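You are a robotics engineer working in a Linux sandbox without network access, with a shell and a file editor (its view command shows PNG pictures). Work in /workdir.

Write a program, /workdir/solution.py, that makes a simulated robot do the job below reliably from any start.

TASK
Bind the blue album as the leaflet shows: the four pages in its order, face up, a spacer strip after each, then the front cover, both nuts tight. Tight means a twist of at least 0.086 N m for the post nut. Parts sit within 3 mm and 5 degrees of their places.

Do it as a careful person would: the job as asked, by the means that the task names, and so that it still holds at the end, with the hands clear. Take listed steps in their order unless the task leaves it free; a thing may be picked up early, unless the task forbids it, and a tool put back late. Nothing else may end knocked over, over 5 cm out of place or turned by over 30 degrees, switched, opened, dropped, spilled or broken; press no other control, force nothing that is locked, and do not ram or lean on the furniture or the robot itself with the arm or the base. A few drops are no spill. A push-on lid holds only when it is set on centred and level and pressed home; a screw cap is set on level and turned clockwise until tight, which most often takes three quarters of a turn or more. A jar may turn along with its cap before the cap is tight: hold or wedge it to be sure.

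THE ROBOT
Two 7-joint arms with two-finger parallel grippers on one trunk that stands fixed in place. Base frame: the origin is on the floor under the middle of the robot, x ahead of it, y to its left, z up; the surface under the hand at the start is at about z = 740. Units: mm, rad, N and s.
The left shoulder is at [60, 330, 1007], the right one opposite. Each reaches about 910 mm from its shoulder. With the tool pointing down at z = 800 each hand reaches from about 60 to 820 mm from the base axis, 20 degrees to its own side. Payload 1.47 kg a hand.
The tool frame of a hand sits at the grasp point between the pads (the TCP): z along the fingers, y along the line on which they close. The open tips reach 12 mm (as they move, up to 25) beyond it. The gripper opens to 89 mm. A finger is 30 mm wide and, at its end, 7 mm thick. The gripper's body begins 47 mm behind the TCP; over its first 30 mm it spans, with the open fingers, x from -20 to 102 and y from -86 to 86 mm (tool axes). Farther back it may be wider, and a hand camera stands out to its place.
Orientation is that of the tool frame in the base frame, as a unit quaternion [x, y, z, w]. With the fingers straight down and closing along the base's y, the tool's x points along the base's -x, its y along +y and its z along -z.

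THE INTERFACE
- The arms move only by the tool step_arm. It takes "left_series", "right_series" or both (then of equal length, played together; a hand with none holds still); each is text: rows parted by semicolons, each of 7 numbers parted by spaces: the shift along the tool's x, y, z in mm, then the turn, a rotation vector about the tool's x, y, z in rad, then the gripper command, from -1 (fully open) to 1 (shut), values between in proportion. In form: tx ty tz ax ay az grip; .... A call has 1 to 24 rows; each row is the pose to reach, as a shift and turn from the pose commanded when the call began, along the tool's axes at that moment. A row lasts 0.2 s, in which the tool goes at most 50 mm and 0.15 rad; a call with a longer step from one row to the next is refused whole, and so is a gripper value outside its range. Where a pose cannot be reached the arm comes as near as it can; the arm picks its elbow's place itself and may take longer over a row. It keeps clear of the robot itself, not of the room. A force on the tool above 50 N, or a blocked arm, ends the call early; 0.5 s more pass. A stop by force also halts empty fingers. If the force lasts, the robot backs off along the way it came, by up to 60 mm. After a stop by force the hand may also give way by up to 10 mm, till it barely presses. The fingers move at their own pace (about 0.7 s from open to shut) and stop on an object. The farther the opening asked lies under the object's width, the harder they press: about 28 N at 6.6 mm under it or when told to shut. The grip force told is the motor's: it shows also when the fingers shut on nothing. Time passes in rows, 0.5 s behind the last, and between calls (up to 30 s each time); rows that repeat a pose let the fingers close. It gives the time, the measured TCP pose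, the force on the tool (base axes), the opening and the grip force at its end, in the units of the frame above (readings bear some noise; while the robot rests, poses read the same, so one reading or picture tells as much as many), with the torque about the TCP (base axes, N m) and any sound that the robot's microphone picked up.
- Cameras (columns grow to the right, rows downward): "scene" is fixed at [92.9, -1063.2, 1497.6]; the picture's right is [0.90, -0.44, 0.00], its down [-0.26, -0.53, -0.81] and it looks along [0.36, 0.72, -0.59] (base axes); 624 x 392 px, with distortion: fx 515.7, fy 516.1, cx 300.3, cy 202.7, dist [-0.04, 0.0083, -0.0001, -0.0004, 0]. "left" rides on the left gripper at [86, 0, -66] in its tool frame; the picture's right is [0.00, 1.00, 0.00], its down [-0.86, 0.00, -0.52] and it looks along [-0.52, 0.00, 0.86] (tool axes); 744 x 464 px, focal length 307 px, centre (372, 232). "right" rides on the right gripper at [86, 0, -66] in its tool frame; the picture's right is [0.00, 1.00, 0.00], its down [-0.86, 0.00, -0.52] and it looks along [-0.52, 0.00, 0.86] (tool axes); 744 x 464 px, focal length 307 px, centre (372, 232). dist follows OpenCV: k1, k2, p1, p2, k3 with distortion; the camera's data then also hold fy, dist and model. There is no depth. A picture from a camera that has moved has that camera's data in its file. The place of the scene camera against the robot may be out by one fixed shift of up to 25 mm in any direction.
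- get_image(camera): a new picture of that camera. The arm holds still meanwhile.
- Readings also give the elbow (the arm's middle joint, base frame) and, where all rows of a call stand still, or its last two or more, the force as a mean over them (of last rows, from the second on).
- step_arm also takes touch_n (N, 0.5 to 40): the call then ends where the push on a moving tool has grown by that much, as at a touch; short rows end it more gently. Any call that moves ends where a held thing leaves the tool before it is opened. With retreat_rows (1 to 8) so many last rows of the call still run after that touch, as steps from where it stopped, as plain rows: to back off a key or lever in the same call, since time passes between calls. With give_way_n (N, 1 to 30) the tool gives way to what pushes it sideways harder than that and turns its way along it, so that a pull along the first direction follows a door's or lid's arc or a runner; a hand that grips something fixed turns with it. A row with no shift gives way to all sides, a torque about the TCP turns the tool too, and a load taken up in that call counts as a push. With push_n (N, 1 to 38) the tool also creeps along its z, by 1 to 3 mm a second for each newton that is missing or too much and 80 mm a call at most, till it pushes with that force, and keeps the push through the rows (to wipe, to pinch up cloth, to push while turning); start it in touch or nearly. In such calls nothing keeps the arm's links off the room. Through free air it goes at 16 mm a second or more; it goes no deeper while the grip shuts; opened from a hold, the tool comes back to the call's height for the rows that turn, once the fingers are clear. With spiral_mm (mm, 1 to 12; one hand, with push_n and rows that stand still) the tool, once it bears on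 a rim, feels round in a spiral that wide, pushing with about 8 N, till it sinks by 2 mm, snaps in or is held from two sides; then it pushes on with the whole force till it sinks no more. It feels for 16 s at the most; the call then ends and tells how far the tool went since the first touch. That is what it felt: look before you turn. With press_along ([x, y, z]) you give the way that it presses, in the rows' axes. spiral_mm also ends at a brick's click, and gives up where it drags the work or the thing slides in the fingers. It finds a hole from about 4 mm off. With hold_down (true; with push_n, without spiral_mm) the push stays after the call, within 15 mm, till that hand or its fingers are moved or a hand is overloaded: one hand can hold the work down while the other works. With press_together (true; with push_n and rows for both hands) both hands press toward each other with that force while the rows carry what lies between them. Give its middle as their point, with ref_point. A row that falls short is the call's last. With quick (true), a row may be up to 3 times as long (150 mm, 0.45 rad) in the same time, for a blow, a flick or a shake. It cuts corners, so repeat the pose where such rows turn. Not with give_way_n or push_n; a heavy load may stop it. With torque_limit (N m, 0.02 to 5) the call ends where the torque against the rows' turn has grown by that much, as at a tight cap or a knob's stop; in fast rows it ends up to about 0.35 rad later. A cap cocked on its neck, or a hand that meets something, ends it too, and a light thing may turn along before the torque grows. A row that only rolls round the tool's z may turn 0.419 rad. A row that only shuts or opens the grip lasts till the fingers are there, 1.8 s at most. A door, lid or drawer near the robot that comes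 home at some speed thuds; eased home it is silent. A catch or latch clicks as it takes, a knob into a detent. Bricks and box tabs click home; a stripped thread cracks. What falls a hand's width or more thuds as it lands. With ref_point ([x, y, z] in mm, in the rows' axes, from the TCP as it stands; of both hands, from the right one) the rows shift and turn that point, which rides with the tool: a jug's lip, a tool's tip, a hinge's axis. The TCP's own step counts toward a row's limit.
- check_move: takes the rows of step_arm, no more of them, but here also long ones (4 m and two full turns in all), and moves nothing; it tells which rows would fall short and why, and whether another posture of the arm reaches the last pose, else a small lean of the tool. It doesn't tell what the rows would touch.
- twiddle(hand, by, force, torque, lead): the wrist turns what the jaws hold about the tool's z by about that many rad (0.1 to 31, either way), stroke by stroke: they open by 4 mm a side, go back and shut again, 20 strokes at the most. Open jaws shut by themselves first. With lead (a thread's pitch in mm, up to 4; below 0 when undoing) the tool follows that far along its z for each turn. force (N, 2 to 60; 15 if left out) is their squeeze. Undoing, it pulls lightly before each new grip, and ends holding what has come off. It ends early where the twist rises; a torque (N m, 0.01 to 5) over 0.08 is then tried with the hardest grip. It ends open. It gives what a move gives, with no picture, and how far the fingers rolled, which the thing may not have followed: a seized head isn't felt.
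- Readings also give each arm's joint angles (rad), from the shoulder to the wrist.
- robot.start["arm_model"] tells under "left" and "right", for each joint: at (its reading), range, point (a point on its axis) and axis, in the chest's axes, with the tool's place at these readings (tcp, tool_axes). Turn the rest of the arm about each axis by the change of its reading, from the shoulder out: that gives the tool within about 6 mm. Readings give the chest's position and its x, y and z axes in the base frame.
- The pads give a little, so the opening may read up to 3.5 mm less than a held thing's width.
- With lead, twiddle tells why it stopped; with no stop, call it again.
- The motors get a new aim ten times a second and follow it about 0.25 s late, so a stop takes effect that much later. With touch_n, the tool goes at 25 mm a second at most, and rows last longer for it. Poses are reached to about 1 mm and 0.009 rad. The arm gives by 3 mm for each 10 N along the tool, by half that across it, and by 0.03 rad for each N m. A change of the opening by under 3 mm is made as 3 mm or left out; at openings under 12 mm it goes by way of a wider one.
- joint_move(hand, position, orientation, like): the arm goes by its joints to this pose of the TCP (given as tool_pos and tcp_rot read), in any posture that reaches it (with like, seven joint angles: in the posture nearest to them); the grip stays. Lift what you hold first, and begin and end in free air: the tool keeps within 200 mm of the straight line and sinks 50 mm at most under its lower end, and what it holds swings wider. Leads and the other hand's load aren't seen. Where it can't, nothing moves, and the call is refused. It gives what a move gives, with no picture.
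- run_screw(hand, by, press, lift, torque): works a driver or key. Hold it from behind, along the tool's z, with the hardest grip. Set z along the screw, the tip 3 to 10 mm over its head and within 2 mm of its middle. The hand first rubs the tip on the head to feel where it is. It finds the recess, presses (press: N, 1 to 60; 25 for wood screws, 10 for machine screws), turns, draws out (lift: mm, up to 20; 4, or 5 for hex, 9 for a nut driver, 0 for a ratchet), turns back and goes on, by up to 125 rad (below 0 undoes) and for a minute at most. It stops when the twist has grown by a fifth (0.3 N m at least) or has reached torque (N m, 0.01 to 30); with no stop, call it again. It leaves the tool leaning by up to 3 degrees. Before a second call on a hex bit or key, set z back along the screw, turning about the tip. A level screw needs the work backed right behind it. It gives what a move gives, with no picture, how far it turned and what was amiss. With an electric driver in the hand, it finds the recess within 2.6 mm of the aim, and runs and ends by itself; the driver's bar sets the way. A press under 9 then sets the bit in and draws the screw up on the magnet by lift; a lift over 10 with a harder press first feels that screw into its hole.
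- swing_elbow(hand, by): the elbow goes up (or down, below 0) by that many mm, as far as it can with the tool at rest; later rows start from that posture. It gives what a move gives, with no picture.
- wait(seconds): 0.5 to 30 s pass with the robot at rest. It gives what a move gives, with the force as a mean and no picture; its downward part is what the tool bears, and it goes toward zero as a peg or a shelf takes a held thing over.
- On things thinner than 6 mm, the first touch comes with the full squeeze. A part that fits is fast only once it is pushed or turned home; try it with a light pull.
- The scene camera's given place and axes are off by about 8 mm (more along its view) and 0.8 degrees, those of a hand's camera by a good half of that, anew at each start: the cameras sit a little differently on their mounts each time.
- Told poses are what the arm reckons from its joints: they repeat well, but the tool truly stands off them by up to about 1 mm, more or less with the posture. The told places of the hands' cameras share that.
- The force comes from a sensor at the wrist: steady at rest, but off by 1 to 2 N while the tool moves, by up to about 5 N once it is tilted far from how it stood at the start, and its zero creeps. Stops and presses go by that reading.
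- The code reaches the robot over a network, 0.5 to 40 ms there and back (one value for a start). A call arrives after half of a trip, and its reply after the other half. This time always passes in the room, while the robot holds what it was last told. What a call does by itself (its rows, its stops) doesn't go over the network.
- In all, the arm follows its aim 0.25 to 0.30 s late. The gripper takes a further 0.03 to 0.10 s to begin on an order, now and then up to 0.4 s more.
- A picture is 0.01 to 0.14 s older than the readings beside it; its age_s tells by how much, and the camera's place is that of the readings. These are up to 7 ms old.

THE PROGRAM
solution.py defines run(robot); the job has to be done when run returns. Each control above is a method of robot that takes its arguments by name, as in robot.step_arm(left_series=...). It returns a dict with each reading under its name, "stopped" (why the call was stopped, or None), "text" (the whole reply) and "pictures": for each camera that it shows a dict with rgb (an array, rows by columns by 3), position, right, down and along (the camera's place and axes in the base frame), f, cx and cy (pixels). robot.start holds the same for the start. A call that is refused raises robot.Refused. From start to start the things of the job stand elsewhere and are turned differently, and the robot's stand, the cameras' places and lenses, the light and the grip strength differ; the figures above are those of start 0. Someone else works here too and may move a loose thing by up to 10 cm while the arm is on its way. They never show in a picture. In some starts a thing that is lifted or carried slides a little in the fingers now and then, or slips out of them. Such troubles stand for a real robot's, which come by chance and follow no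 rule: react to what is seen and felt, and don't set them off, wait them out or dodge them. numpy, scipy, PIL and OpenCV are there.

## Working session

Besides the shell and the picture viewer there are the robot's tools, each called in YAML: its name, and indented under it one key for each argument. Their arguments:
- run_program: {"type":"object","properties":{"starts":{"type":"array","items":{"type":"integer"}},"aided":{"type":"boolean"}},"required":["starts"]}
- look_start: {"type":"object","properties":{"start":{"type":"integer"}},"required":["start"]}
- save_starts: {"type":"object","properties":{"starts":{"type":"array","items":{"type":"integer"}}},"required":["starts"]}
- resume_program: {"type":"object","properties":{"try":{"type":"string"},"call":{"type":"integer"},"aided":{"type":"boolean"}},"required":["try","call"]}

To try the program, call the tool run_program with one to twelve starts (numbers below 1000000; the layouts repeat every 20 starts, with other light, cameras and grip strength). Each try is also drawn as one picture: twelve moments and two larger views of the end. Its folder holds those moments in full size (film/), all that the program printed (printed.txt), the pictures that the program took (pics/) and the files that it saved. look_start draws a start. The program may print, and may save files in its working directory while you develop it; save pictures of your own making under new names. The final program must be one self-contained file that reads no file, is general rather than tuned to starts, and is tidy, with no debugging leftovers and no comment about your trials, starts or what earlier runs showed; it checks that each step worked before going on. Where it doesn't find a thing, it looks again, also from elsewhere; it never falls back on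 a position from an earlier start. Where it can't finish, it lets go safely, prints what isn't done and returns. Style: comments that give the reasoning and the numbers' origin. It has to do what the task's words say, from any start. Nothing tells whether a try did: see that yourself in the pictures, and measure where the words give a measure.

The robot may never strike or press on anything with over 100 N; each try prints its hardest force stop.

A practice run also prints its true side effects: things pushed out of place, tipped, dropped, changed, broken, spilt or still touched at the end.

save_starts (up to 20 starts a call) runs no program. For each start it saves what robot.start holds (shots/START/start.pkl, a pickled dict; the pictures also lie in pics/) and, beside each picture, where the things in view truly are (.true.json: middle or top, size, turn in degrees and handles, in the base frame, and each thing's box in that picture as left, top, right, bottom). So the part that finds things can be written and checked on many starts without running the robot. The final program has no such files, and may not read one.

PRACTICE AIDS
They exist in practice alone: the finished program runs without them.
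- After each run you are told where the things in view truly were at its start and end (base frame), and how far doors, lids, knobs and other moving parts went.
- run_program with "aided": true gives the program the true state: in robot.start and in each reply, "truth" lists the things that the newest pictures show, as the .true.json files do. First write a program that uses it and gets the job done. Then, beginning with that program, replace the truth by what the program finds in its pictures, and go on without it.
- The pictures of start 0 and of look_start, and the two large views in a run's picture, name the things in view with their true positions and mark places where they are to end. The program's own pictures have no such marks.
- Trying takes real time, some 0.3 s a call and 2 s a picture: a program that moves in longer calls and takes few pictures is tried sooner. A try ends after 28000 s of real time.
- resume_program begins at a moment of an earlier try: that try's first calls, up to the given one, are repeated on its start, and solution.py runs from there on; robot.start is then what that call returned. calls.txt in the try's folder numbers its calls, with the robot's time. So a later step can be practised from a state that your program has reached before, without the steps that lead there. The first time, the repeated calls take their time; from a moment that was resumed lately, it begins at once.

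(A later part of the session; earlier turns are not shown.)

run_program:
  starts: [122,123,124,125,126,127,128,129,130,131,132,133]
  aided: false

```text
start 122: the program ran to its end; ended at 853 s after 364 calls; force stops 0; side effects: none; picture: runs/040_start122/film.png
truly, at the start (base frame, mm): pink page middle [385.0, -264.0, 755.0], turned -88.0 degrees; spacer strip middle [398.0, -408.0, 753.0], turned 80.0 degrees; yellow page middle [540.0, 166.0, 755.0], turned -93.0 degrees; spacer strip middle [385.0, 295.0, 753.0], turned -92.0 degrees; black page middle [540.0, -264.0, 755.0], turned -92.0 degrees; spacer strip middle [540.0, -395.0, 753.0], turned -93.0 degrees; teal page middle [385.0, 166.0, 755.0], turned -87.0 degrees; spacer strip middle [540.0, 295.0, 753.0], turned -88.0 degrees; front cover middle [372.0, -50.0, 755.0], turned -92.0 degrees; post nut middle [448.0, -163.0, 757.0], turned -90.0 degrees; post nut middle [448.0, 63.0, 757.0], turned -90.0 degrees; grey project board middle [460.0, -50.0, 747.0], turned -90.0 degrees; back cover middle [535.0, -50.0, 781.0], turned -90.0 degrees; album leaflet middle [764.0, -119.0, 873.0], turned -96.0 degrees
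truly, at the end (base frame, mm): pink page middle [535.0, -49.0, 759.0], turned -90.0 degrees; yellow page middle [535.0, -49.0, 771.0], turned -90.0 degrees; spacer strip middle [535.0, 18.0, 784.0], turned -90.0 degrees; black page middle [535.0, -49.0, 783.0], turned -90.0 degrees; spacer strip middle [535.0, 18.0, 772.0], turned -90.0 degrees; teal page middle [536.0, -48.0, 795.0], turned -90.0 degrees; front cover middle [535.0, -50.0, 807.0], turned -90.0 degrees; post nut middle [567.0, 18.0, 813.0], turned -112.0 degrees; post nut middle [503.0, 18.0, 813.0], turned -114.0 degrees; grey project board middle [460.0, -50.0, 747.0], turned -90.0 degrees; back cover middle [535.0, -50.0, 781.0], turned -90.0 degrees; napkin middle [730.0, 511.0, 767.0], its own corners [[629.0, 617.0, 785.0], [667.0, 480.0, 740.0], [822.0, 416.0, 748.0], [881.0, 497.0, 755.0]], 23% lying open
The album is bound and both nuts are tight.

start 123: the program ran to its end; ended at 1111 s after 482 calls; force stops 0; side effects: none; picture: runs/040_start123/film.png
truly, at the start (base frame, mm): pink page middle [435.0, -264.0, 755.0], turned -88.0 degrees; spacer strip middle [435.0, -395.0, 753.0], turned -87.0 degrees; yellow page middle [590.0, 166.0, 755.0], turned -93.0 degrees; spacer strip middle [435.0, 295.0, 753.0], turned -92.0 degrees; black page middle [590.0, -264.0, 755.0], turned -92.0 degrees; spacer strip middle [590.0, -395.0, 753.0], turned -93.0 degrees; teal page middle [435.0, 166.0, 755.0], turned -87.0 degrees; spacer strip middle [590.0, 295.0, 753.0], turned -88.0 degrees; front cover middle [422.0, -50.0, 755.0], turned -92.0 degrees; post nut middle [498.0, -163.0, 757.0], turned -90.0 degrees; post nut middle [498.0, 63.0, 757.0],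 turned -90.0 degrees; grey project board middle [510.0, -50.0, 747.0], turned -90.0 degrees; back cover middle [585.0, -50.0, 781.0], turned -90.0 degrees
truly, at the end (base frame, mm): pink page middle [585.0, -50.0, 759.0], turned -90.0 degrees; spacer strip middle [585.0, 17.0, 760.0], turned -90.0 degrees; yellow page middle [584.0, -50.0, 771.0], turned -90.0 degrees; black page middle [585.0, -50.0, 783.0], turned -90.0 degrees; spacer strip middle [585.0, 17.0, 772.0], turned -90.0 degrees; teal page middle [585.0, -50.0, 795.0], turned -90.0 degrees; spacer strip middle [585.0, 17.0, 784.0], turned -90.0 degrees; front cover middle [585.0, -50.0, 807.0], turned -90.0 degrees; post nut middle [553.0, 18.0, 813.0], turned -120.0 degrees; post nut middle [617.0, 18.0, 813.0], turned -119.0 degrees; grey project board middle [510.0, -50.0, 747.0], turned -90.0 degrees; back cover middle [585.0, -50.0, 781.0], turned -90.0 degrees
The album is bound and both nuts are tight.

start 124: the program ran to its end; ended at 900 s after 367 calls; force stops 0; side effects: none; picture: runs/040_start124/film.png
truly, at the start (base frame, mm): pink page middle [485.0, -164.0, 755.0], turned -88.0 degrees; spacer strip middle [485.0, -295.0, 753.0], turned -87.0 degrees; yellow page middle [640.0, 266.0, 755.0], turned -93.0 degrees; spacer strip middle [485.0, 395.0, 753.0], turned -92.0 degrees; black page middle [640.0, -164.0, 755.0], turned -92.0 degrees; spacer strip middle [624.0, -292.0, 753.0], turned 107.0 degrees; teal page middle [485.0, 266.0, 755.0], turned -87.0 degrees; spacer strip middle [640.0, 395.0, 753.0], turned -88.0 degrees; front cover middle [472.0, 50.0, 755.0], turned -92.0 degrees; post nut middle [548.0, -63.0, 757.0], turned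 -90.0 degrees; post nut middle [548.0, 163.0, 757.0], turned -90.0 degrees; grey project board middle [560.0, 50.0, 747.0], turned -90.0 degrees; back cover middle [635.0, 50.0, 781.0], turned -90.0 degrees
truly, at the end (base frame, mm): pink page middle [635.0, 51.0, 759.0], turned -90.0 degrees; yellow page middle [635.0, 51.0, 771.0], turned -90.0 degrees; black page middle [635.0, 51.0, 783.0], turned -90.0 degrees; teal page middle [635.0, 51.0, 795.0], turned -90.0 degrees; front cover middle [635.0, 51.0, 807.0], turned -90.0 degrees; post nut middle [667.0, 118.0, 813.0], turned -113.0 degrees; post nut middle [603.0, 118.0, 813.0], turned -114.0 degrees; grey project board middle [560.0, 50.0, 747.0], turned -90.0 degrees; back cover middle [635.0, 50.0, 781.0], turned -90.0 degrees
The album is bound and both nuts are tight.

start 125: the program ran to its end; ended at 886 s after 380 calls; force stops 0; side effects: none; picture: runs/040_start125/film.png
truly, at the start (base frame, mm): pink page middle [335.0, -114.0, 755.0], turned -88.0 degrees; spacer strip middle [335.0, -245.0, 753.0], turned -87.0 degrees; yellow page middle [490.0, 316.0, 755.0], turned -93.0 degrees; spacer strip middle [335.0, 445.0, 753.0], turned -92.0 degrees; black page middle [490.0, -114.0, 755.0], turned -92.0 degrees; spacer strip middle [490.0, -245.0, 753.0], turned -93.0 degrees; teal page middle [335.0, 316.0, 755.0], turned -87.0 degrees; spacer strip middle [499.0, 429.0, 753.0], turned 79.0 degrees; front cover middle [322.0, 100.0, 755.0], turned -92.0 degrees; post nut middle [398.0, -13.0, 757.0], turned -90.0 degrees; post nut middle [398.0, 213.0, 757.0], turned -90.0 degrees; back cover middle [485.0, 100.0, 781.0], turned -90.0 degrees; grey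 project board middle [410.0, 100.0, 747.0], turned -90.0 degrees; album leaflet middle [745.0, 57.0, 873.0], turned -75.0 degrees
truly, at the end (base frame, mm): pink page middle [485.0, 102.0, 759.0], turned -90.0 degrees; spacer strip middle [484.0, 169.0, 772.0], turned -90.0 degrees; yellow page middle [485.0, 102.0, 771.0], turned -90.0 degrees; black page middle [485.0, 102.0, 783.0], turned -90.0 degrees; spacer strip middle [485.0, 169.0, 760.0], turned -90.0 degrees; teal page middle [485.0, 102.0, 795.0], turned -90.0 degrees; spacer strip middle [485.0, 169.0, 784.0], turned 90.0 degrees; front cover middle [485.0, 101.0, 807.0], turned -90.0 degrees; post nut middle [517.0, 168.0, 813.0], turned -119.0 degrees; post nut middle [453.0, 168.0, 813.0], turned -122.0 degrees; grey project board middle [410.0, 100.0, 747.0], turned -90.0 degrees; back cover middle [485.0, 100.0, 781.0], turned -90.0 degrees
The album is bound and both nuts are tight.

start 126: the program ran to its end; ended at 939 s after 384 calls; force stops 0; side effects: none; picture: runs/040_start126/film.png
truly, at the start (base frame, mm): pink page middle [385.0, -214.0, 755.0], turned -88.0 degrees; spacer strip middle [406.0, -346.0, 753.0], turned 87.0 degrees; yellow page middle [540.0, 216.0, 755.0], turned -93.0 degrees; spacer strip middle [385.0, 345.0, 753.0], turned -92.0 degrees; black page middle [540.0, -214.0, 755.0], turned -92.0 degrees; spacer strip middle [540.0, -345.0, 753.0], turned -93.0 degrees; teal page middle [385.0, 216.0, 755.0], turned -87.0 degrees; spacer strip middle [528.0, 362.0, 753.0], turned -4.0 degrees; front cover middle [372.0, 0.0, 755.0], turned -92.0 degrees; post nut middle [448.0, -113.0, 757.0], turned -90.0 degrees; post nut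 middle [448.0, 113.0, 757.0], turned -90.0 degrees; grey project board middle [460.0, 0.0, 747.0], turned -90.0 degrees; back cover middle [535.0, 0.0, 781.0], turned -90.0 degrees; album leaflet middle [743.0, -34.0, 873.0], turned -88.0 degrees
truly, at the end (base frame, mm): pink page middle [534.0, 1.0, 759.0], turned -90.0 degrees; yellow page middle [535.0, 1.0, 771.0], turned -90.0 degrees; black page middle [534.0, 1.0, 783.0], turned -91.0 degrees; teal page middle [534.0, 1.0, 795.0], turned -91.0 degrees; front cover middle [534.0, 0.0, 807.0], turned -91.0 degrees; post nut middle [567.0, 68.0, 813.0], turned -40.0 degrees; post nut middle [503.0, 68.0, 813.0], turned -119.0 degrees; grey project board middle [460.0, 0.0, 747.0], turned -90.0 degrees; back cover middle [535.0, 0.0, 781.0], turned -90.0 degrees; napkin middle [730.0, 561.0, 767.0], its own corners [[629.0, 667.0, 785.0], [667.0, 530.0, 740.0], [822.0, 466.0, 748.0], [881.0, 547.0, 755.0]], 23% lying open
The album is bound and both nuts are tight.

start 127: the program ran to its end; ended at 1339 s after 549 calls; force stops 0; side effects: none; picture: runs/040_start127/film.png
truly, at the start (base frame, mm): pink page middle [335.0, -214.0, 755.0], turned -88.0 degrees; spacer strip middle [335.0, -345.0, 753.0], turned -87.0 degrees; yellow page middle [490.0, 216.0, 755.0], turned -93.0 degrees; spacer strip middle [335.0, 345.0, 753.0], turned -92.0 degrees; black page middle [490.0, -214.0, 755.0], turned -92.0 degrees; spacer strip middle [507.0, -343.0, 753.0], turned -72.0 degrees; teal page middle [335.0, 216.0, 755.0], turned -87.0 degrees; spacer strip middle [490.0, 345.0, 753.0], turned -88.0 degrees; front cover middle [322.0, 0.0, 755.0], turned -92.0 degrees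; post nut middle [398.0, -113.0, 757.0], turned -90.0 degrees; post nut middle [398.0, 113.0, 757.0], turned -90.0 degrees; back cover middle [485.0, 0.0, 781.0], turned -90.0 degrees; grey project board middle [410.0, 0.0, 747.0], turned -90.0 degrees; album leaflet middle [737.0, -72.0, 873.0], turned -101.0 degrees
truly, at the end (base frame, mm): pink page middle [484.0, 1.0, 759.0], turned -90.0 degrees; yellow page middle [484.0, 1.0, 771.0], turned -90.0 degrees; black page middle [485.0, 1.0, 783.0], turned -90.0 degrees; teal page middle [485.0, 1.0, 795.0], turned -90.0 degrees; front cover middle [485.0, 0.0, 807.0], turned -90.0 degrees; post nut middle [517.0, 68.0, 813.0], turned -115.0 degrees; post nut middle [453.0, 68.0, 813.0], turned -124.0 degrees; napkin middle [681.0, 561.0, 767.0], its own corners [[579.0, 667.0, 785.0], [617.0, 530.0, 740.0], [772.0, 465.0, 748.0], [831.0, 546.0, 755.0]], 23% lying open; grey project board middle [410.0, 0.0, 747.0], turned -90.0 degrees; back cover middle [485.0, 0.0, 781.0], turned -90.0 degrees
The album is bound and both nuts are tight.

start 128: the program ran to its end; ended at 866 s after 361 calls; force stops 0; side effects: none; picture: runs/040_start128/film.png
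truly, at the start (base frame, mm): pink page middle [385.0, -214.0, 755.0], turned -88.0 degrees; spacer strip middle [385.0, -345.0, 753.0], turned -87.0 degrees; yellow page middle [540.0, 216.0, 755.0], turned -93.0 degrees; spacer strip middle [385.0, 345.0, 753.0], turned -92.0 degrees; black page middle [540.0, -214.0, 755.0], turned -92.0 degrees; spacer strip middle [540.0, -345.0, 753.0], turned -93.0 degrees; teal page middle [385.0, 216.0, 755.0], turned -87.0 degrees; spacer strip middle [540.0, 345.0, 753.0], turned -88.0 degrees; front cover middle [372.0, 0.0, 755.0], turned -92.0 degrees; post nut middle [448.0, -113.0, 757.0], turned -90.0 degrees; post nut middle [448.0, 113.0, 757.0], turned -90.0 degrees; back cover middle [535.0, 0.0, 781.0], turned -90.0 degrees; grey project board middle [460.0, 0.0, 747.0], turned -90.0 degrees; album leaflet middle [778.0, -51.0, 873.0], turned -96.0 degrees
truly, at the end (base frame, mm): pink page middle [536.0, 2.0, 759.0], turned -90.0 degrees; yellow page middle [535.0, 2.0, 771.0], turned -90.0 degrees; black page middle [535.0, 2.0, 783.0], turned -90.0 degrees; teal page middle [535.0, 2.0, 795.0], turned -90.0 degrees; front cover middle [536.0, 0.0, 807.0], turned -90.0 degrees; post nut middle [567.0, 68.0, 813.0], turned -114.0 degrees; post nut middle [503.0, 68.0, 813.0], turned -122.0 degrees; grey project board middle [460.0, 0.0, 747.0], turned -90.0 degrees; back cover middle [535.0, 0.0, 781.0], turned -90.0 degrees; napkin middle [730.0, 561.0, 767.0], its own corners [[629.0, 667.0, 785.0], [667.0, 530.0, 740.0], [822.0, 466.0, 748.0], [881.0, 547.0, 755.0]], 23% lying open
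The album is bound and both nuts are tight.

start 129: the program ran to its end; ended at 886 s after 376 calls; force stops 0; side effects: none; picture: runs/040_start129/film.png
truly, at the start (base frame, mm): pink page middle [335.0, -214.0, 755.0], turned -88.0 degrees; spacer strip middle [335.0, -345.0, 753.0], turned -87.0 degrees; yellow page middle [490.0, 216.0, 755.0], turned -93.0 degrees; spacer strip middle [335.0, 345.0, 753.0], turned -92.0 degrees; black page middle [490.0, -214.0, 755.0], turned -92.0 degrees; spacer strip middle [490.0, -345.0, 753.0], turned -93.0 degrees; teal page middle [335.0, 216.0, 755.0], turned -87.0 degrees; spacer strip middle [490.0, 345.0, 753.0], turned -88.0 degrees; front cover middle [322.0, 0.0, 755.0], turned -92.0 degrees; post nut middle [398.0, -113.0, 757.0], turned -90.0 degrees; post nut middle [398.0, 113.0, 757.0], turned -90.0 degrees; back cover middle [485.0, 0.0, 781.0], turned -90.0 degrees; grey project board middle [410.0, 0.0, 747.0], turned -90.0 degrees; album leaflet middle [752.0, 68.0, 873.0], turned -87.0 degrees; napkin middle [680.0, 561.0, 767.0], its own corners [[579.0, 667.0, 785.0], [617.0, 530.0, 740.0], [772.0, 466.0, 748.0], [831.0, 547.0, 755.0]], 23% lying open
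truly, at the end (base frame, mm): pink page middle [485.0, 1.0, 759.0], turned -90.0 degrees; yellow page middle [485.0, 1.0, 771.0], turned -90.0 degrees; black page middle [485.0, 1.0, 783.0], turned -90.0 degrees; teal page middle [485.0, 1.0, 795.0], turned -90.0 degrees; front cover middle [485.0, 0.0, 807.0], turned -90.0 degrees; post nut middle [517.0, 68.0, 813.0], turned -115.0 degrees; post nut middle [453.0, 68.0, 813.0], turned -163.0 degrees; napkin middle [680.0, 561.0, 767.0], its own corners [[579.0, 667.0, 785.0], [617.0, 530.0, 740.0], [772.0, 466.0, 748.0], [831.0, 547.0, 755.0]], 23% lying open; grey project board middle [410.0, 0.0, 747.0], turned -90.0 degrees; back cover middle [485.0, 0.0, 781.0], turned -90.0 degrees
The album is bound and both nuts are tight.

start 130: the program ran to its end; ended at 888 s after 375 calls; force stops 0; side effects: none; picture: runs/040_start130/film.png
truly, at the start (base frame, mm): pink page middle [485.0, -214.0, 755.0], turned -88.0 degrees; spacer strip middle [476.0, -359.0, 753.0], turned 165.0 degrees; yellow page middle [640.0, 216.0, 755.0], turned -93.0 degrees; spacer strip middle [505.0, 345.0, 753.0], turned 97.0 degrees; black page middle [660.0, -229.0, 755.0], turned -142.0 degrees; spacer strip middle [640.0, -345.0, 753.0], turned -93.0 degrees; teal page middle [485.0, 216.0, 755.0], turned -87.0 degrees; spacer strip middle [640.0, 345.0, 753.0], turned -88.0 degrees; front cover middle [472.0, 0.0, 755.0], turned -92.0 degrees; post nut middle [548.0, -113.0, 757.0], turned -90.0 degrees; post nut middle [548.0, 113.0, 757.0], turned -90.0 degrees; grey project board middle [560.0, 0.0, 747.0], turned -90.0 degrees; back cover middle [635.0, 0.0, 781.0], turned -90.0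 degrees
truly, at the end (base frame, mm): pink page middle [635.0, 1.0, 759.0], turned -90.0 degrees; spacer strip middle [635.0, 69.0, 760.0], turned -90.0 degrees; yellow page middle [635.0, 2.0, 771.0], turned -90.0 degrees; spacer strip middle [635.0, 68.0, 784.0], turned 90.0 degrees; black page middle [636.0, 1.0, 783.0], turned -89.0 degrees; spacer strip middle [635.0, 68.0, 772.0], turned -90.0 degrees; teal page middle [635.0, 1.0, 795.0], turned -90.0 degrees; spacer strip middle [635.0, 68.0, 796.0], turned -90.0 degrees; front cover middle [635.0, 0.0, 807.0], turned -90.0 degrees; post nut middle [667.0, 69.0, 813.0], turned -111.0 degrees; post nut middle [603.0, 69.0, 813.0], turned -116.0 degrees
The album is bound and both nuts are tight.

start 131: the program ran to its end; ended at 920 s after 369 calls; force stops 0; side effects: none; picture: runs/040_start131/film.png
truly, at the start (base frame, mm): pink page middle [435.0, -314.0, 755.0], turned -88.0 degrees; spacer strip middle [451.0, -454.0, 753.0], turned 54.0 degrees; yellow page middle [590.0, 116.0, 755.0], turned -93.0 degrees; spacer strip middle [465.0, 251.0, 753.0], turned -115.0 degrees; black page middle [590.0, -314.0, 755.0], turned -92.0 degrees; spacer strip middle [590.0, -445.0, 753.0], turned -93.0 degrees; teal page middle [435.0, 116.0, 755.0], turned -87.0 degrees; spacer strip middle [590.0, 245.0, 753.0], turned -88.0 degrees; front cover middle [422.0, -100.0, 755.0], turned -92.0 degrees; post nut middle [498.0, -213.0, 757.0], turned -90.0 degrees; post nut middle [498.0, 13.0, 757.0], turned -90.0 degrees; grey project board middle [510.0, -100.0, 747.0], turned -90.0 degrees; back cover middle [585.0, -100.0, 781.0], turned -90.0 degrees
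truly, at the end (base frame, mm): pink page middle [584.0, -99.0, 759.0], turned -90.0 degrees; spacer strip middle [584.0, -31.0, 760.0], turned 90.0 degrees; yellow page middle [585.0, -99.0, 771.0], turned -90.0 degrees; spacer strip middle [584.0, -31.0, 784.0], turned 91.0 degrees; black page middle [585.0, -98.0, 783.0], turned -89.0 degrees; spacer strip middle [585.0, -32.0, 772.0], turned -90.0 degrees; teal page middle [585.0, -98.0, 795.0], turned -89.0 degrees; spacer strip middle [584.0, -31.0, 796.0], turned -89.0 degrees; front cover middle [586.0, -99.0, 807.0], turned -89.0 degrees; post nut middle [617.0, -32.0, 813.0], turned -117.0 degrees; post nut middle [553.0, -32.0, 813.0], turned -133.0 degrees; grey project board middle [510.0, -100.0, 747.0], turned -90.0 degrees; back cover middle [585.0, -100.0, 781.0], turned -90.0 degrees; napkin middle [781.0, 461.0, 767.0], its own corners [[679.0, 567.0, 785.0], [717.0, 430.0, 740.0], [872.0, 366.0, 748.0], [931.0, 447.0, 755.0]], 23% lying open
The album is bound and both nuts are tight.

start 132: the program ran to its end; ended at 870 s after 366 calls; force stops 0; side effects: none; picture: runs/040_start132/film.png
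truly, at the start (base frame, mm): pink page middle [385.0, -264.0, 755.0], turned -88.0 degrees; spacer strip middle [385.0, -395.0, 753.0], turned -87.0 degrees; yellow page middle [540.0, 166.0, 755.0], turned -93.0 degrees; spacer strip middle [376.0, 312.0, 753.0], turned 28.0 degrees; black page middle [540.0, -264.0, 755.0], turned -92.0 degrees; spacer strip middle [539.0, -386.0, 753.0], turned 95.0 degrees; teal page middle [385.0, 166.0, 755.0], turned -87.0 degrees; spacer strip middle [540.0, 295.0, 753.0], turned -88.0 degrees; front cover middle [372.0, -50.0, 755.0], turned -92.0 degrees; post nut middle [448.0, -163.0, 757.0], turned -90.0 degrees; post nut middle [448.0, 63.0, 757.0], turned -90.0 degrees; grey project board middle [460.0, -50.0, 747.0], turned -90.0 degrees; back cover middle [535.0, -50.0, 781.0], turned -90.0 degrees; album leaflet middle [767.0, -80.0, 873.0], turned -83.0 degrees
truly, at the end (base frame, mm): pink page middle [535.0, -48.0, 759.0], turned -90.0 degrees; spacer strip middle [535.0, 19.0, 772.0], turned -90.0 degrees; yellow page middle [535.0, -49.0, 771.0], turned -90.0 degrees; spacer strip middle [535.0, 19.0, 784.0], turned -90.0 degrees; black page middle [535.0, -48.0, 783.0], turned -90.0 degrees; spacer strip middle [535.0, 18.0, 760.0], turned 90.0 degrees; teal page middle [535.0, -48.0, 795.0], turned -90.0 degrees; front cover middle [535.0, -49.0, 807.0], turned -90.0 degrees; post nut middle [567.0, 19.0, 813.0], turned -119.0 degrees; post nut middle [503.0, 18.0, 813.0], turned -117.0 degrees; grey project board middle [460.0, -50.0, 747.0], turned -90.0 degrees; back cover middle [535.0, -50.0, 781.0], turned -90.0 degrees; napkin middle [730.0, 511.0, 767.0], its own corners [[629.0, 617.0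, 785.0], [667.0, 480.0, 740.0], [822.0, 416.0, 748.0], [881.0, 497.0, 755.0]], 23% lying open
The album is bound and both nuts are tight.

start 133: the program ran to its end; ended at 920 s after 369 calls; force stops 0; side effects: none; picture: runs/040_start133/film.png
truly, at the start (base frame, mm): pink page middle [385.0, -214.0, 755.0], turned -88.0 degrees; spacer strip middle [385.0, -345.0, 753.0], turned -87.0 degrees; yellow page middle [540.0, 216.0, 755.0], turned -93.0 degrees; spacer strip middle [385.0, 345.0, 753.0], turned -92.0 degrees; black page middle [540.0, -214.0, 755.0], turned -92.0 degrees; spacer strip middle [540.0, -345.0, 753.0], turned -93.0 degrees; teal page middle [385.0, 216.0, 755.0], turned -87.0 degrees; spacer strip middle [540.0, 345.0, 753.0], turned -88.0 degrees; front cover middle [372.0, 0.0, 755.0], turned -92.0 degrees; post nut middle [448.0, -113.0, 757.0], turned -90.0 degrees; post nut middle [448.0, 113.0, 757.0], turned -90.0 degrees; back cover middle [535.0, 0.0, 781.0], turned -90.0 degrees; grey project board middle [460.0, 0.0, 747.0], turned -90.0 degrees; album leaflet middle [791.0, 71.0, 873.0], turned -77.0 degrees
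truly, at the end (base frame, mm): pink page middle [534.0, 1.0, 759.0], turned -91.0 degrees; yellow page middle [534.0, 1.0, 771.0], turned -90.0 degrees; black page middle [534.0, 1.0, 783.0], turned -90.0 degrees; teal page middle [535.0, 1.0, 795.0], turned -90.0 degrees; front cover middle [535.0, 0.0, 807.0], turned -90.0 degrees; post nut middle [503.0, 68.0, 813.0], turned -135.0 degrees; post nut middle [567.0, 68.0, 813.0], turned -165.0 degrees; grey project board middle [460.0, 0.0, 747.0], turned -90.0 degrees; back cover middle [535.0, 0.0, 781.0], turned -90.0 degrees; napkin middle [730.0, 561.0, 767.0], its own corners [[629.0, 667.0, 785.0], [667.0, 530.0, 740.0], [822.0, 466.0, 748.0], [881.0, 547.0, 755.0]], 23% lying open
The album is bound and both nuts are tight.
```

```bash
cd /workdir; ls runs/040_start126; cat runs/040_start126/printed.txt; head -c 1500 runs/040_start126/calls.txt; echo; for s in 122 123 124 125 126 127 128 129 130 131 132 133; do echo == $s; grep -i twiddle runs/040_start$s/calls.txt | cut -c1-260; done
```

```text
calls.txt
film
film.png
pics
printed.txt
solution.py
The album is bound and both nuts are tight.
1 2.2 s step_arm
2 6.1 s joint_move
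3 8.4 s step_arm
4 12.6 s joint_move
5 15.3 s step_arm
6 15.3 s get_image
7 17.1 s step_arm
8 17.1 s get_image
9 19.1 s step_arm
10 19.1 s get_image
11 21.5 s step_arm
12 21.5 s get_image
13 26.7 s step_arm
14 27.4 s step_arm
15 27.5 s get_image
16 30.5 s step_arm
17 30.5 s get_image
18 33.5 s step_arm
19 33.5 s get_image
20 35.2 s step_arm
21 35.2 s get_image
22 37.2 s step_arm
23 37.2 s get_image
24 41.4 s step_arm
25 41.4 s get_image
26 47.2 s step_arm
27 49.5 s step_arm
28 49.6 s get_image
29 51.4 s step_arm
30 51.4 s get_image
31 53.6 s step_arm
32 53.6 s get_image
33 58.9 s step_arm
34 59.6 s step_arm
35 59.6 s get_image
36 62.7 s step_arm
37 62.7 s get_image
38 65.7 s step_arm
39 65.7 s get_image
40 67.1 s step_arm
41 67.1 s get_image
42 70.3 s step_arm
43 70.3 s get_image
44 76.3 s step_arm
45 76.3 s get_image
46 77.6 s step_arm
47 80.9 s step_arm
48 81.9 s step_arm
49 81.9 s get_image
50 83.8 s step_arm
51 85.9 s step_arm
52 87.4 s step_arm
53 89.4 s step_arm
54 92.7 s step_arm
55 92.7 s get_image
56 93.8 s step_arm
57 94.8 s step_arm
58 97.9 s step_arm
59 97.9 s get_image
60 101.4 s step_arm
61 102.9 s step_arm
62 103.8 s step_arm
63 105.6 s step_arm
64 107.0 s step_arm
65 107.0 s get_image
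66 110.1 s step_arm
67 110.1 s get_image
68 111.6 s step_arm
69 114.9 s step_arm
70 115.9 s step_arm
71 116.8 s step_arm
72 116.8 s get_image
73 118.9 s step_arm
74 120.9 s step_arm
75 122.1 s step_arm
76 123.8 s step_arm
77 125.2 s step_arm
78
== 122
289 486.9 s twiddle
292 547.7 s twiddle
295 571.6 s twiddle
299 585.9 s twiddle
332 703.3 s twiddle
335 764.4 s twiddle
339 801.3 s twiddle
343 815.3 s twiddle
358 841.8 s twiddle
== 123
399 718.0 s twiddle
404 782.0 s twiddle
409 820.4 s twiddle
412 834.2 s twiddle
445 945.1 s twiddle
448 1007.0 s twiddle
451 1031.3 s twiddle
458 1048.3 s twiddle
476 1099.1 s twiddle
== 124
287 494.2 s twiddle
293 559.9 s twiddle
299 608.8 s twiddle
305 625.8 s twiddle
333 729.8 s twiddle
339 795.4 s twiddle
342 832.3 s twiddle
345 845.2 s twiddle
359 879.5 s twiddle
== 125
292 493.1 s twiddle
295 555.1 s twiddle
300 581.1 s twiddle
305 595.6 s twiddle
336 707.5 s twiddle
344 775.1 s twiddle
353 826.6 s twiddle
356 840.4 s twiddle
375 879.8 s twiddle
== 126
313 569.3 s twiddle
316 641.1 s twiddle
319 666.5 s twiddle
324 682.2 s twiddle
351 787.4 s twiddle
355 850.3 s twiddle
363 891.8 s twiddle
366 904.8 s twiddle
378 928.5 s twiddle
== 127
469 975.1 s twiddle
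472 1036.1 s twiddle
475 1060.7 s twiddle
478 1073.6 s twiddle
509 1178.9 s twiddle
515 1243.0 s twiddle
519 1280.5 s twiddle
522 1293.6 s twiddle
543 1331.9 s twiddle
== 128
294 515.1 s twiddle
298 593.8 s twiddle
301 607.1 s twiddle
330 715.7 s twiddle
333 777.5 s twiddle
337 815.2 s twiddle
342 830.5 s twiddle
355 855.0 s twiddle
== 129
299 511.5 s twiddle
302 573.0 s twiddle
306 597.8 s twiddle
310 612.4 s twiddle
343 720.8 s twiddle
347 783.5 s twiddle
350 829.3 s twiddle
355 844.9 s twiddle
371 879.0 s twiddle
== 130
291 492.4 s twiddle
295 554.6 s twiddle
302 595.2 s twiddle
307 609.9 s twiddle
338 706.6 s twiddle
341 767.9 s twiddle
349 817.5 s twiddle
352 831.0 s twiddle
369 875.3 s twiddle
== 131
285 528.3 s twiddle
291 593.4 s twiddle
294 617.1 s twiddle
297 630.2 s twiddle
330 742.0 s twiddle
334 804.9 s twiddle
341 853.7 s twiddle
345 868.7 s twiddle
364 912.5 s twiddle
== 132
288 499.2 s twiddle
291 561.1 s twiddle
294 585.7 s twiddle
299 600.7 s twiddle
331 713.4 s twiddle
334 775.4 s twiddle
338 813.1 s twiddle
346 831.3 s twiddle
360 858.4 s twiddle
== 133
282 493.4 s twiddle
286 556.6 s twiddle
289 603.2 s twiddle
294 618.5 s twiddle
330 740.4 s twiddle
333 801.5 s twiddle
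337 827.1 s twiddle
341 840.9 s twiddle
360 895.8 s twiddle
363 908.6 s twiddle
```

View /workdir/runs/040_start126/film.png

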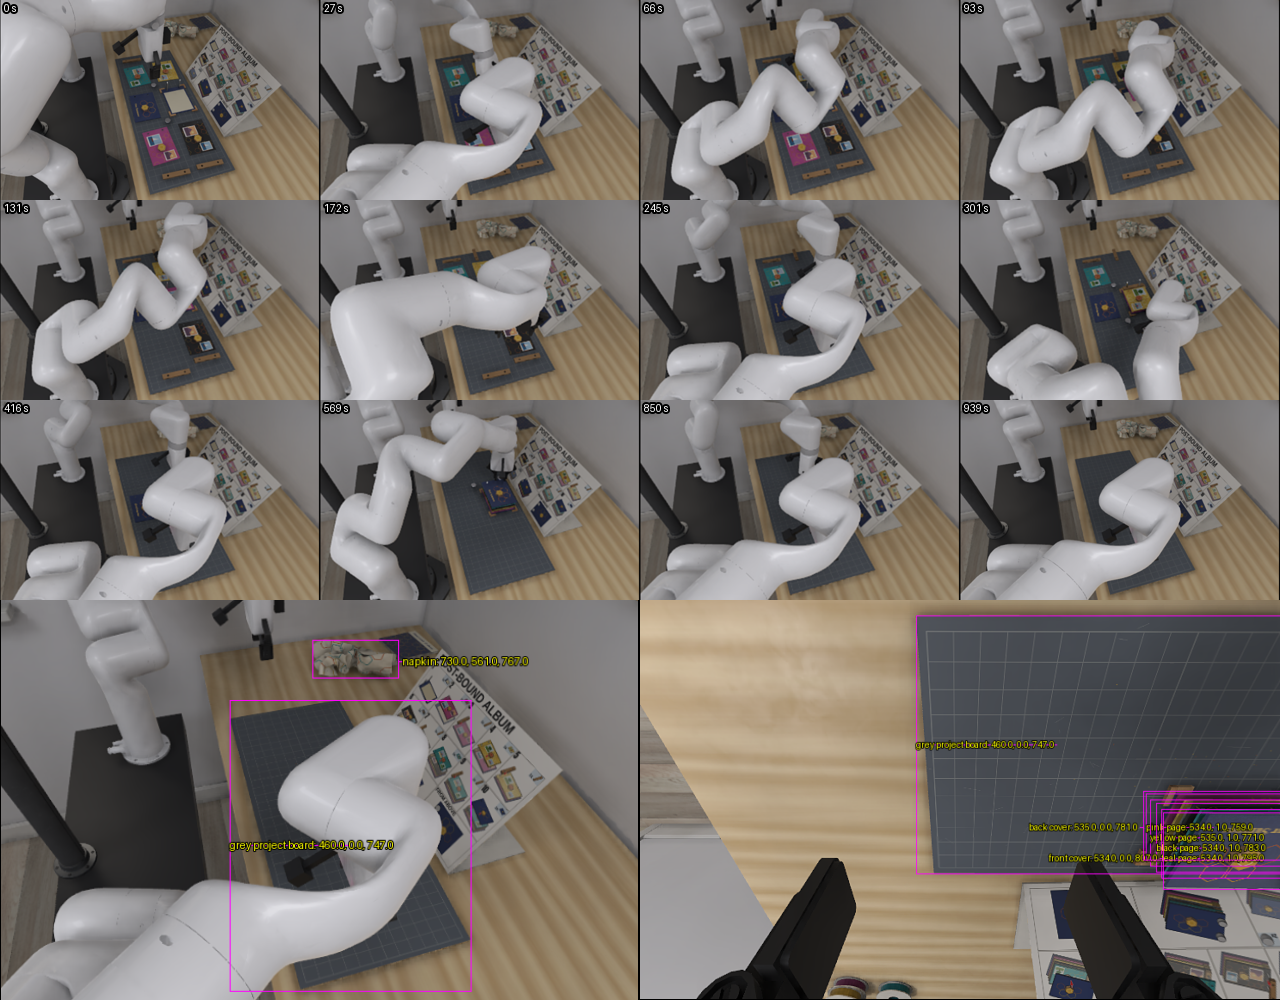

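```bash
cd /workdir && for s in 123 126 127; do ls runs/040_start$s/pics | grep png | wc -l; done; ls runs/040_start126/pics | head -8; cat > m2.py <<'EOF'
import sys,glob,cv2,numpy as np
run,a,b=sys.argv[1],int(sys.argv[2]),int(sys.argv[3]);cols=int(sys.argv[4]) if len(sys.argv)>4 else 7
fs=sorted(glob.glob(f'/workdir/runs/{run}/pics/*.png')+glob.glob(f'/workdir/runs/{run}/pics/*.jpg'))[a:b]
w=1750//cols;h=w*464//744
ims=[]
for f in fs:
    im=cv2.resize(cv2.imread(f),(w,h),interpolation=cv2.INTER_AREA);cv2.putText(im,f.split('/')[-1][:-4],(3,14),0,0.5,(0,255,255),1);ims.append(im)
while len(ims)%cols: ims.append(np.zeros_like(ims[0]))
cv2.imwrite(sys.argv[5] if len(sys.argv)>5 else '/workdir/v/a.png',np.vstack([np.hstack(ims[i:i+cols]) for i in range(0,len(ims),cols)]))
EOF
python3 m2.py 040_start126 20 90 8 v/a.png; python3 m2.py 040_start123 20 116 8 v/b.png;  python3 m2.py 040_start127 20 132 8 v/c.png
```

```text
106
86
128
000_left.json
000_left.png
000_right.json
000_right.png
000_scene.json
000_scene.png
008_left.json
008_left.png
```

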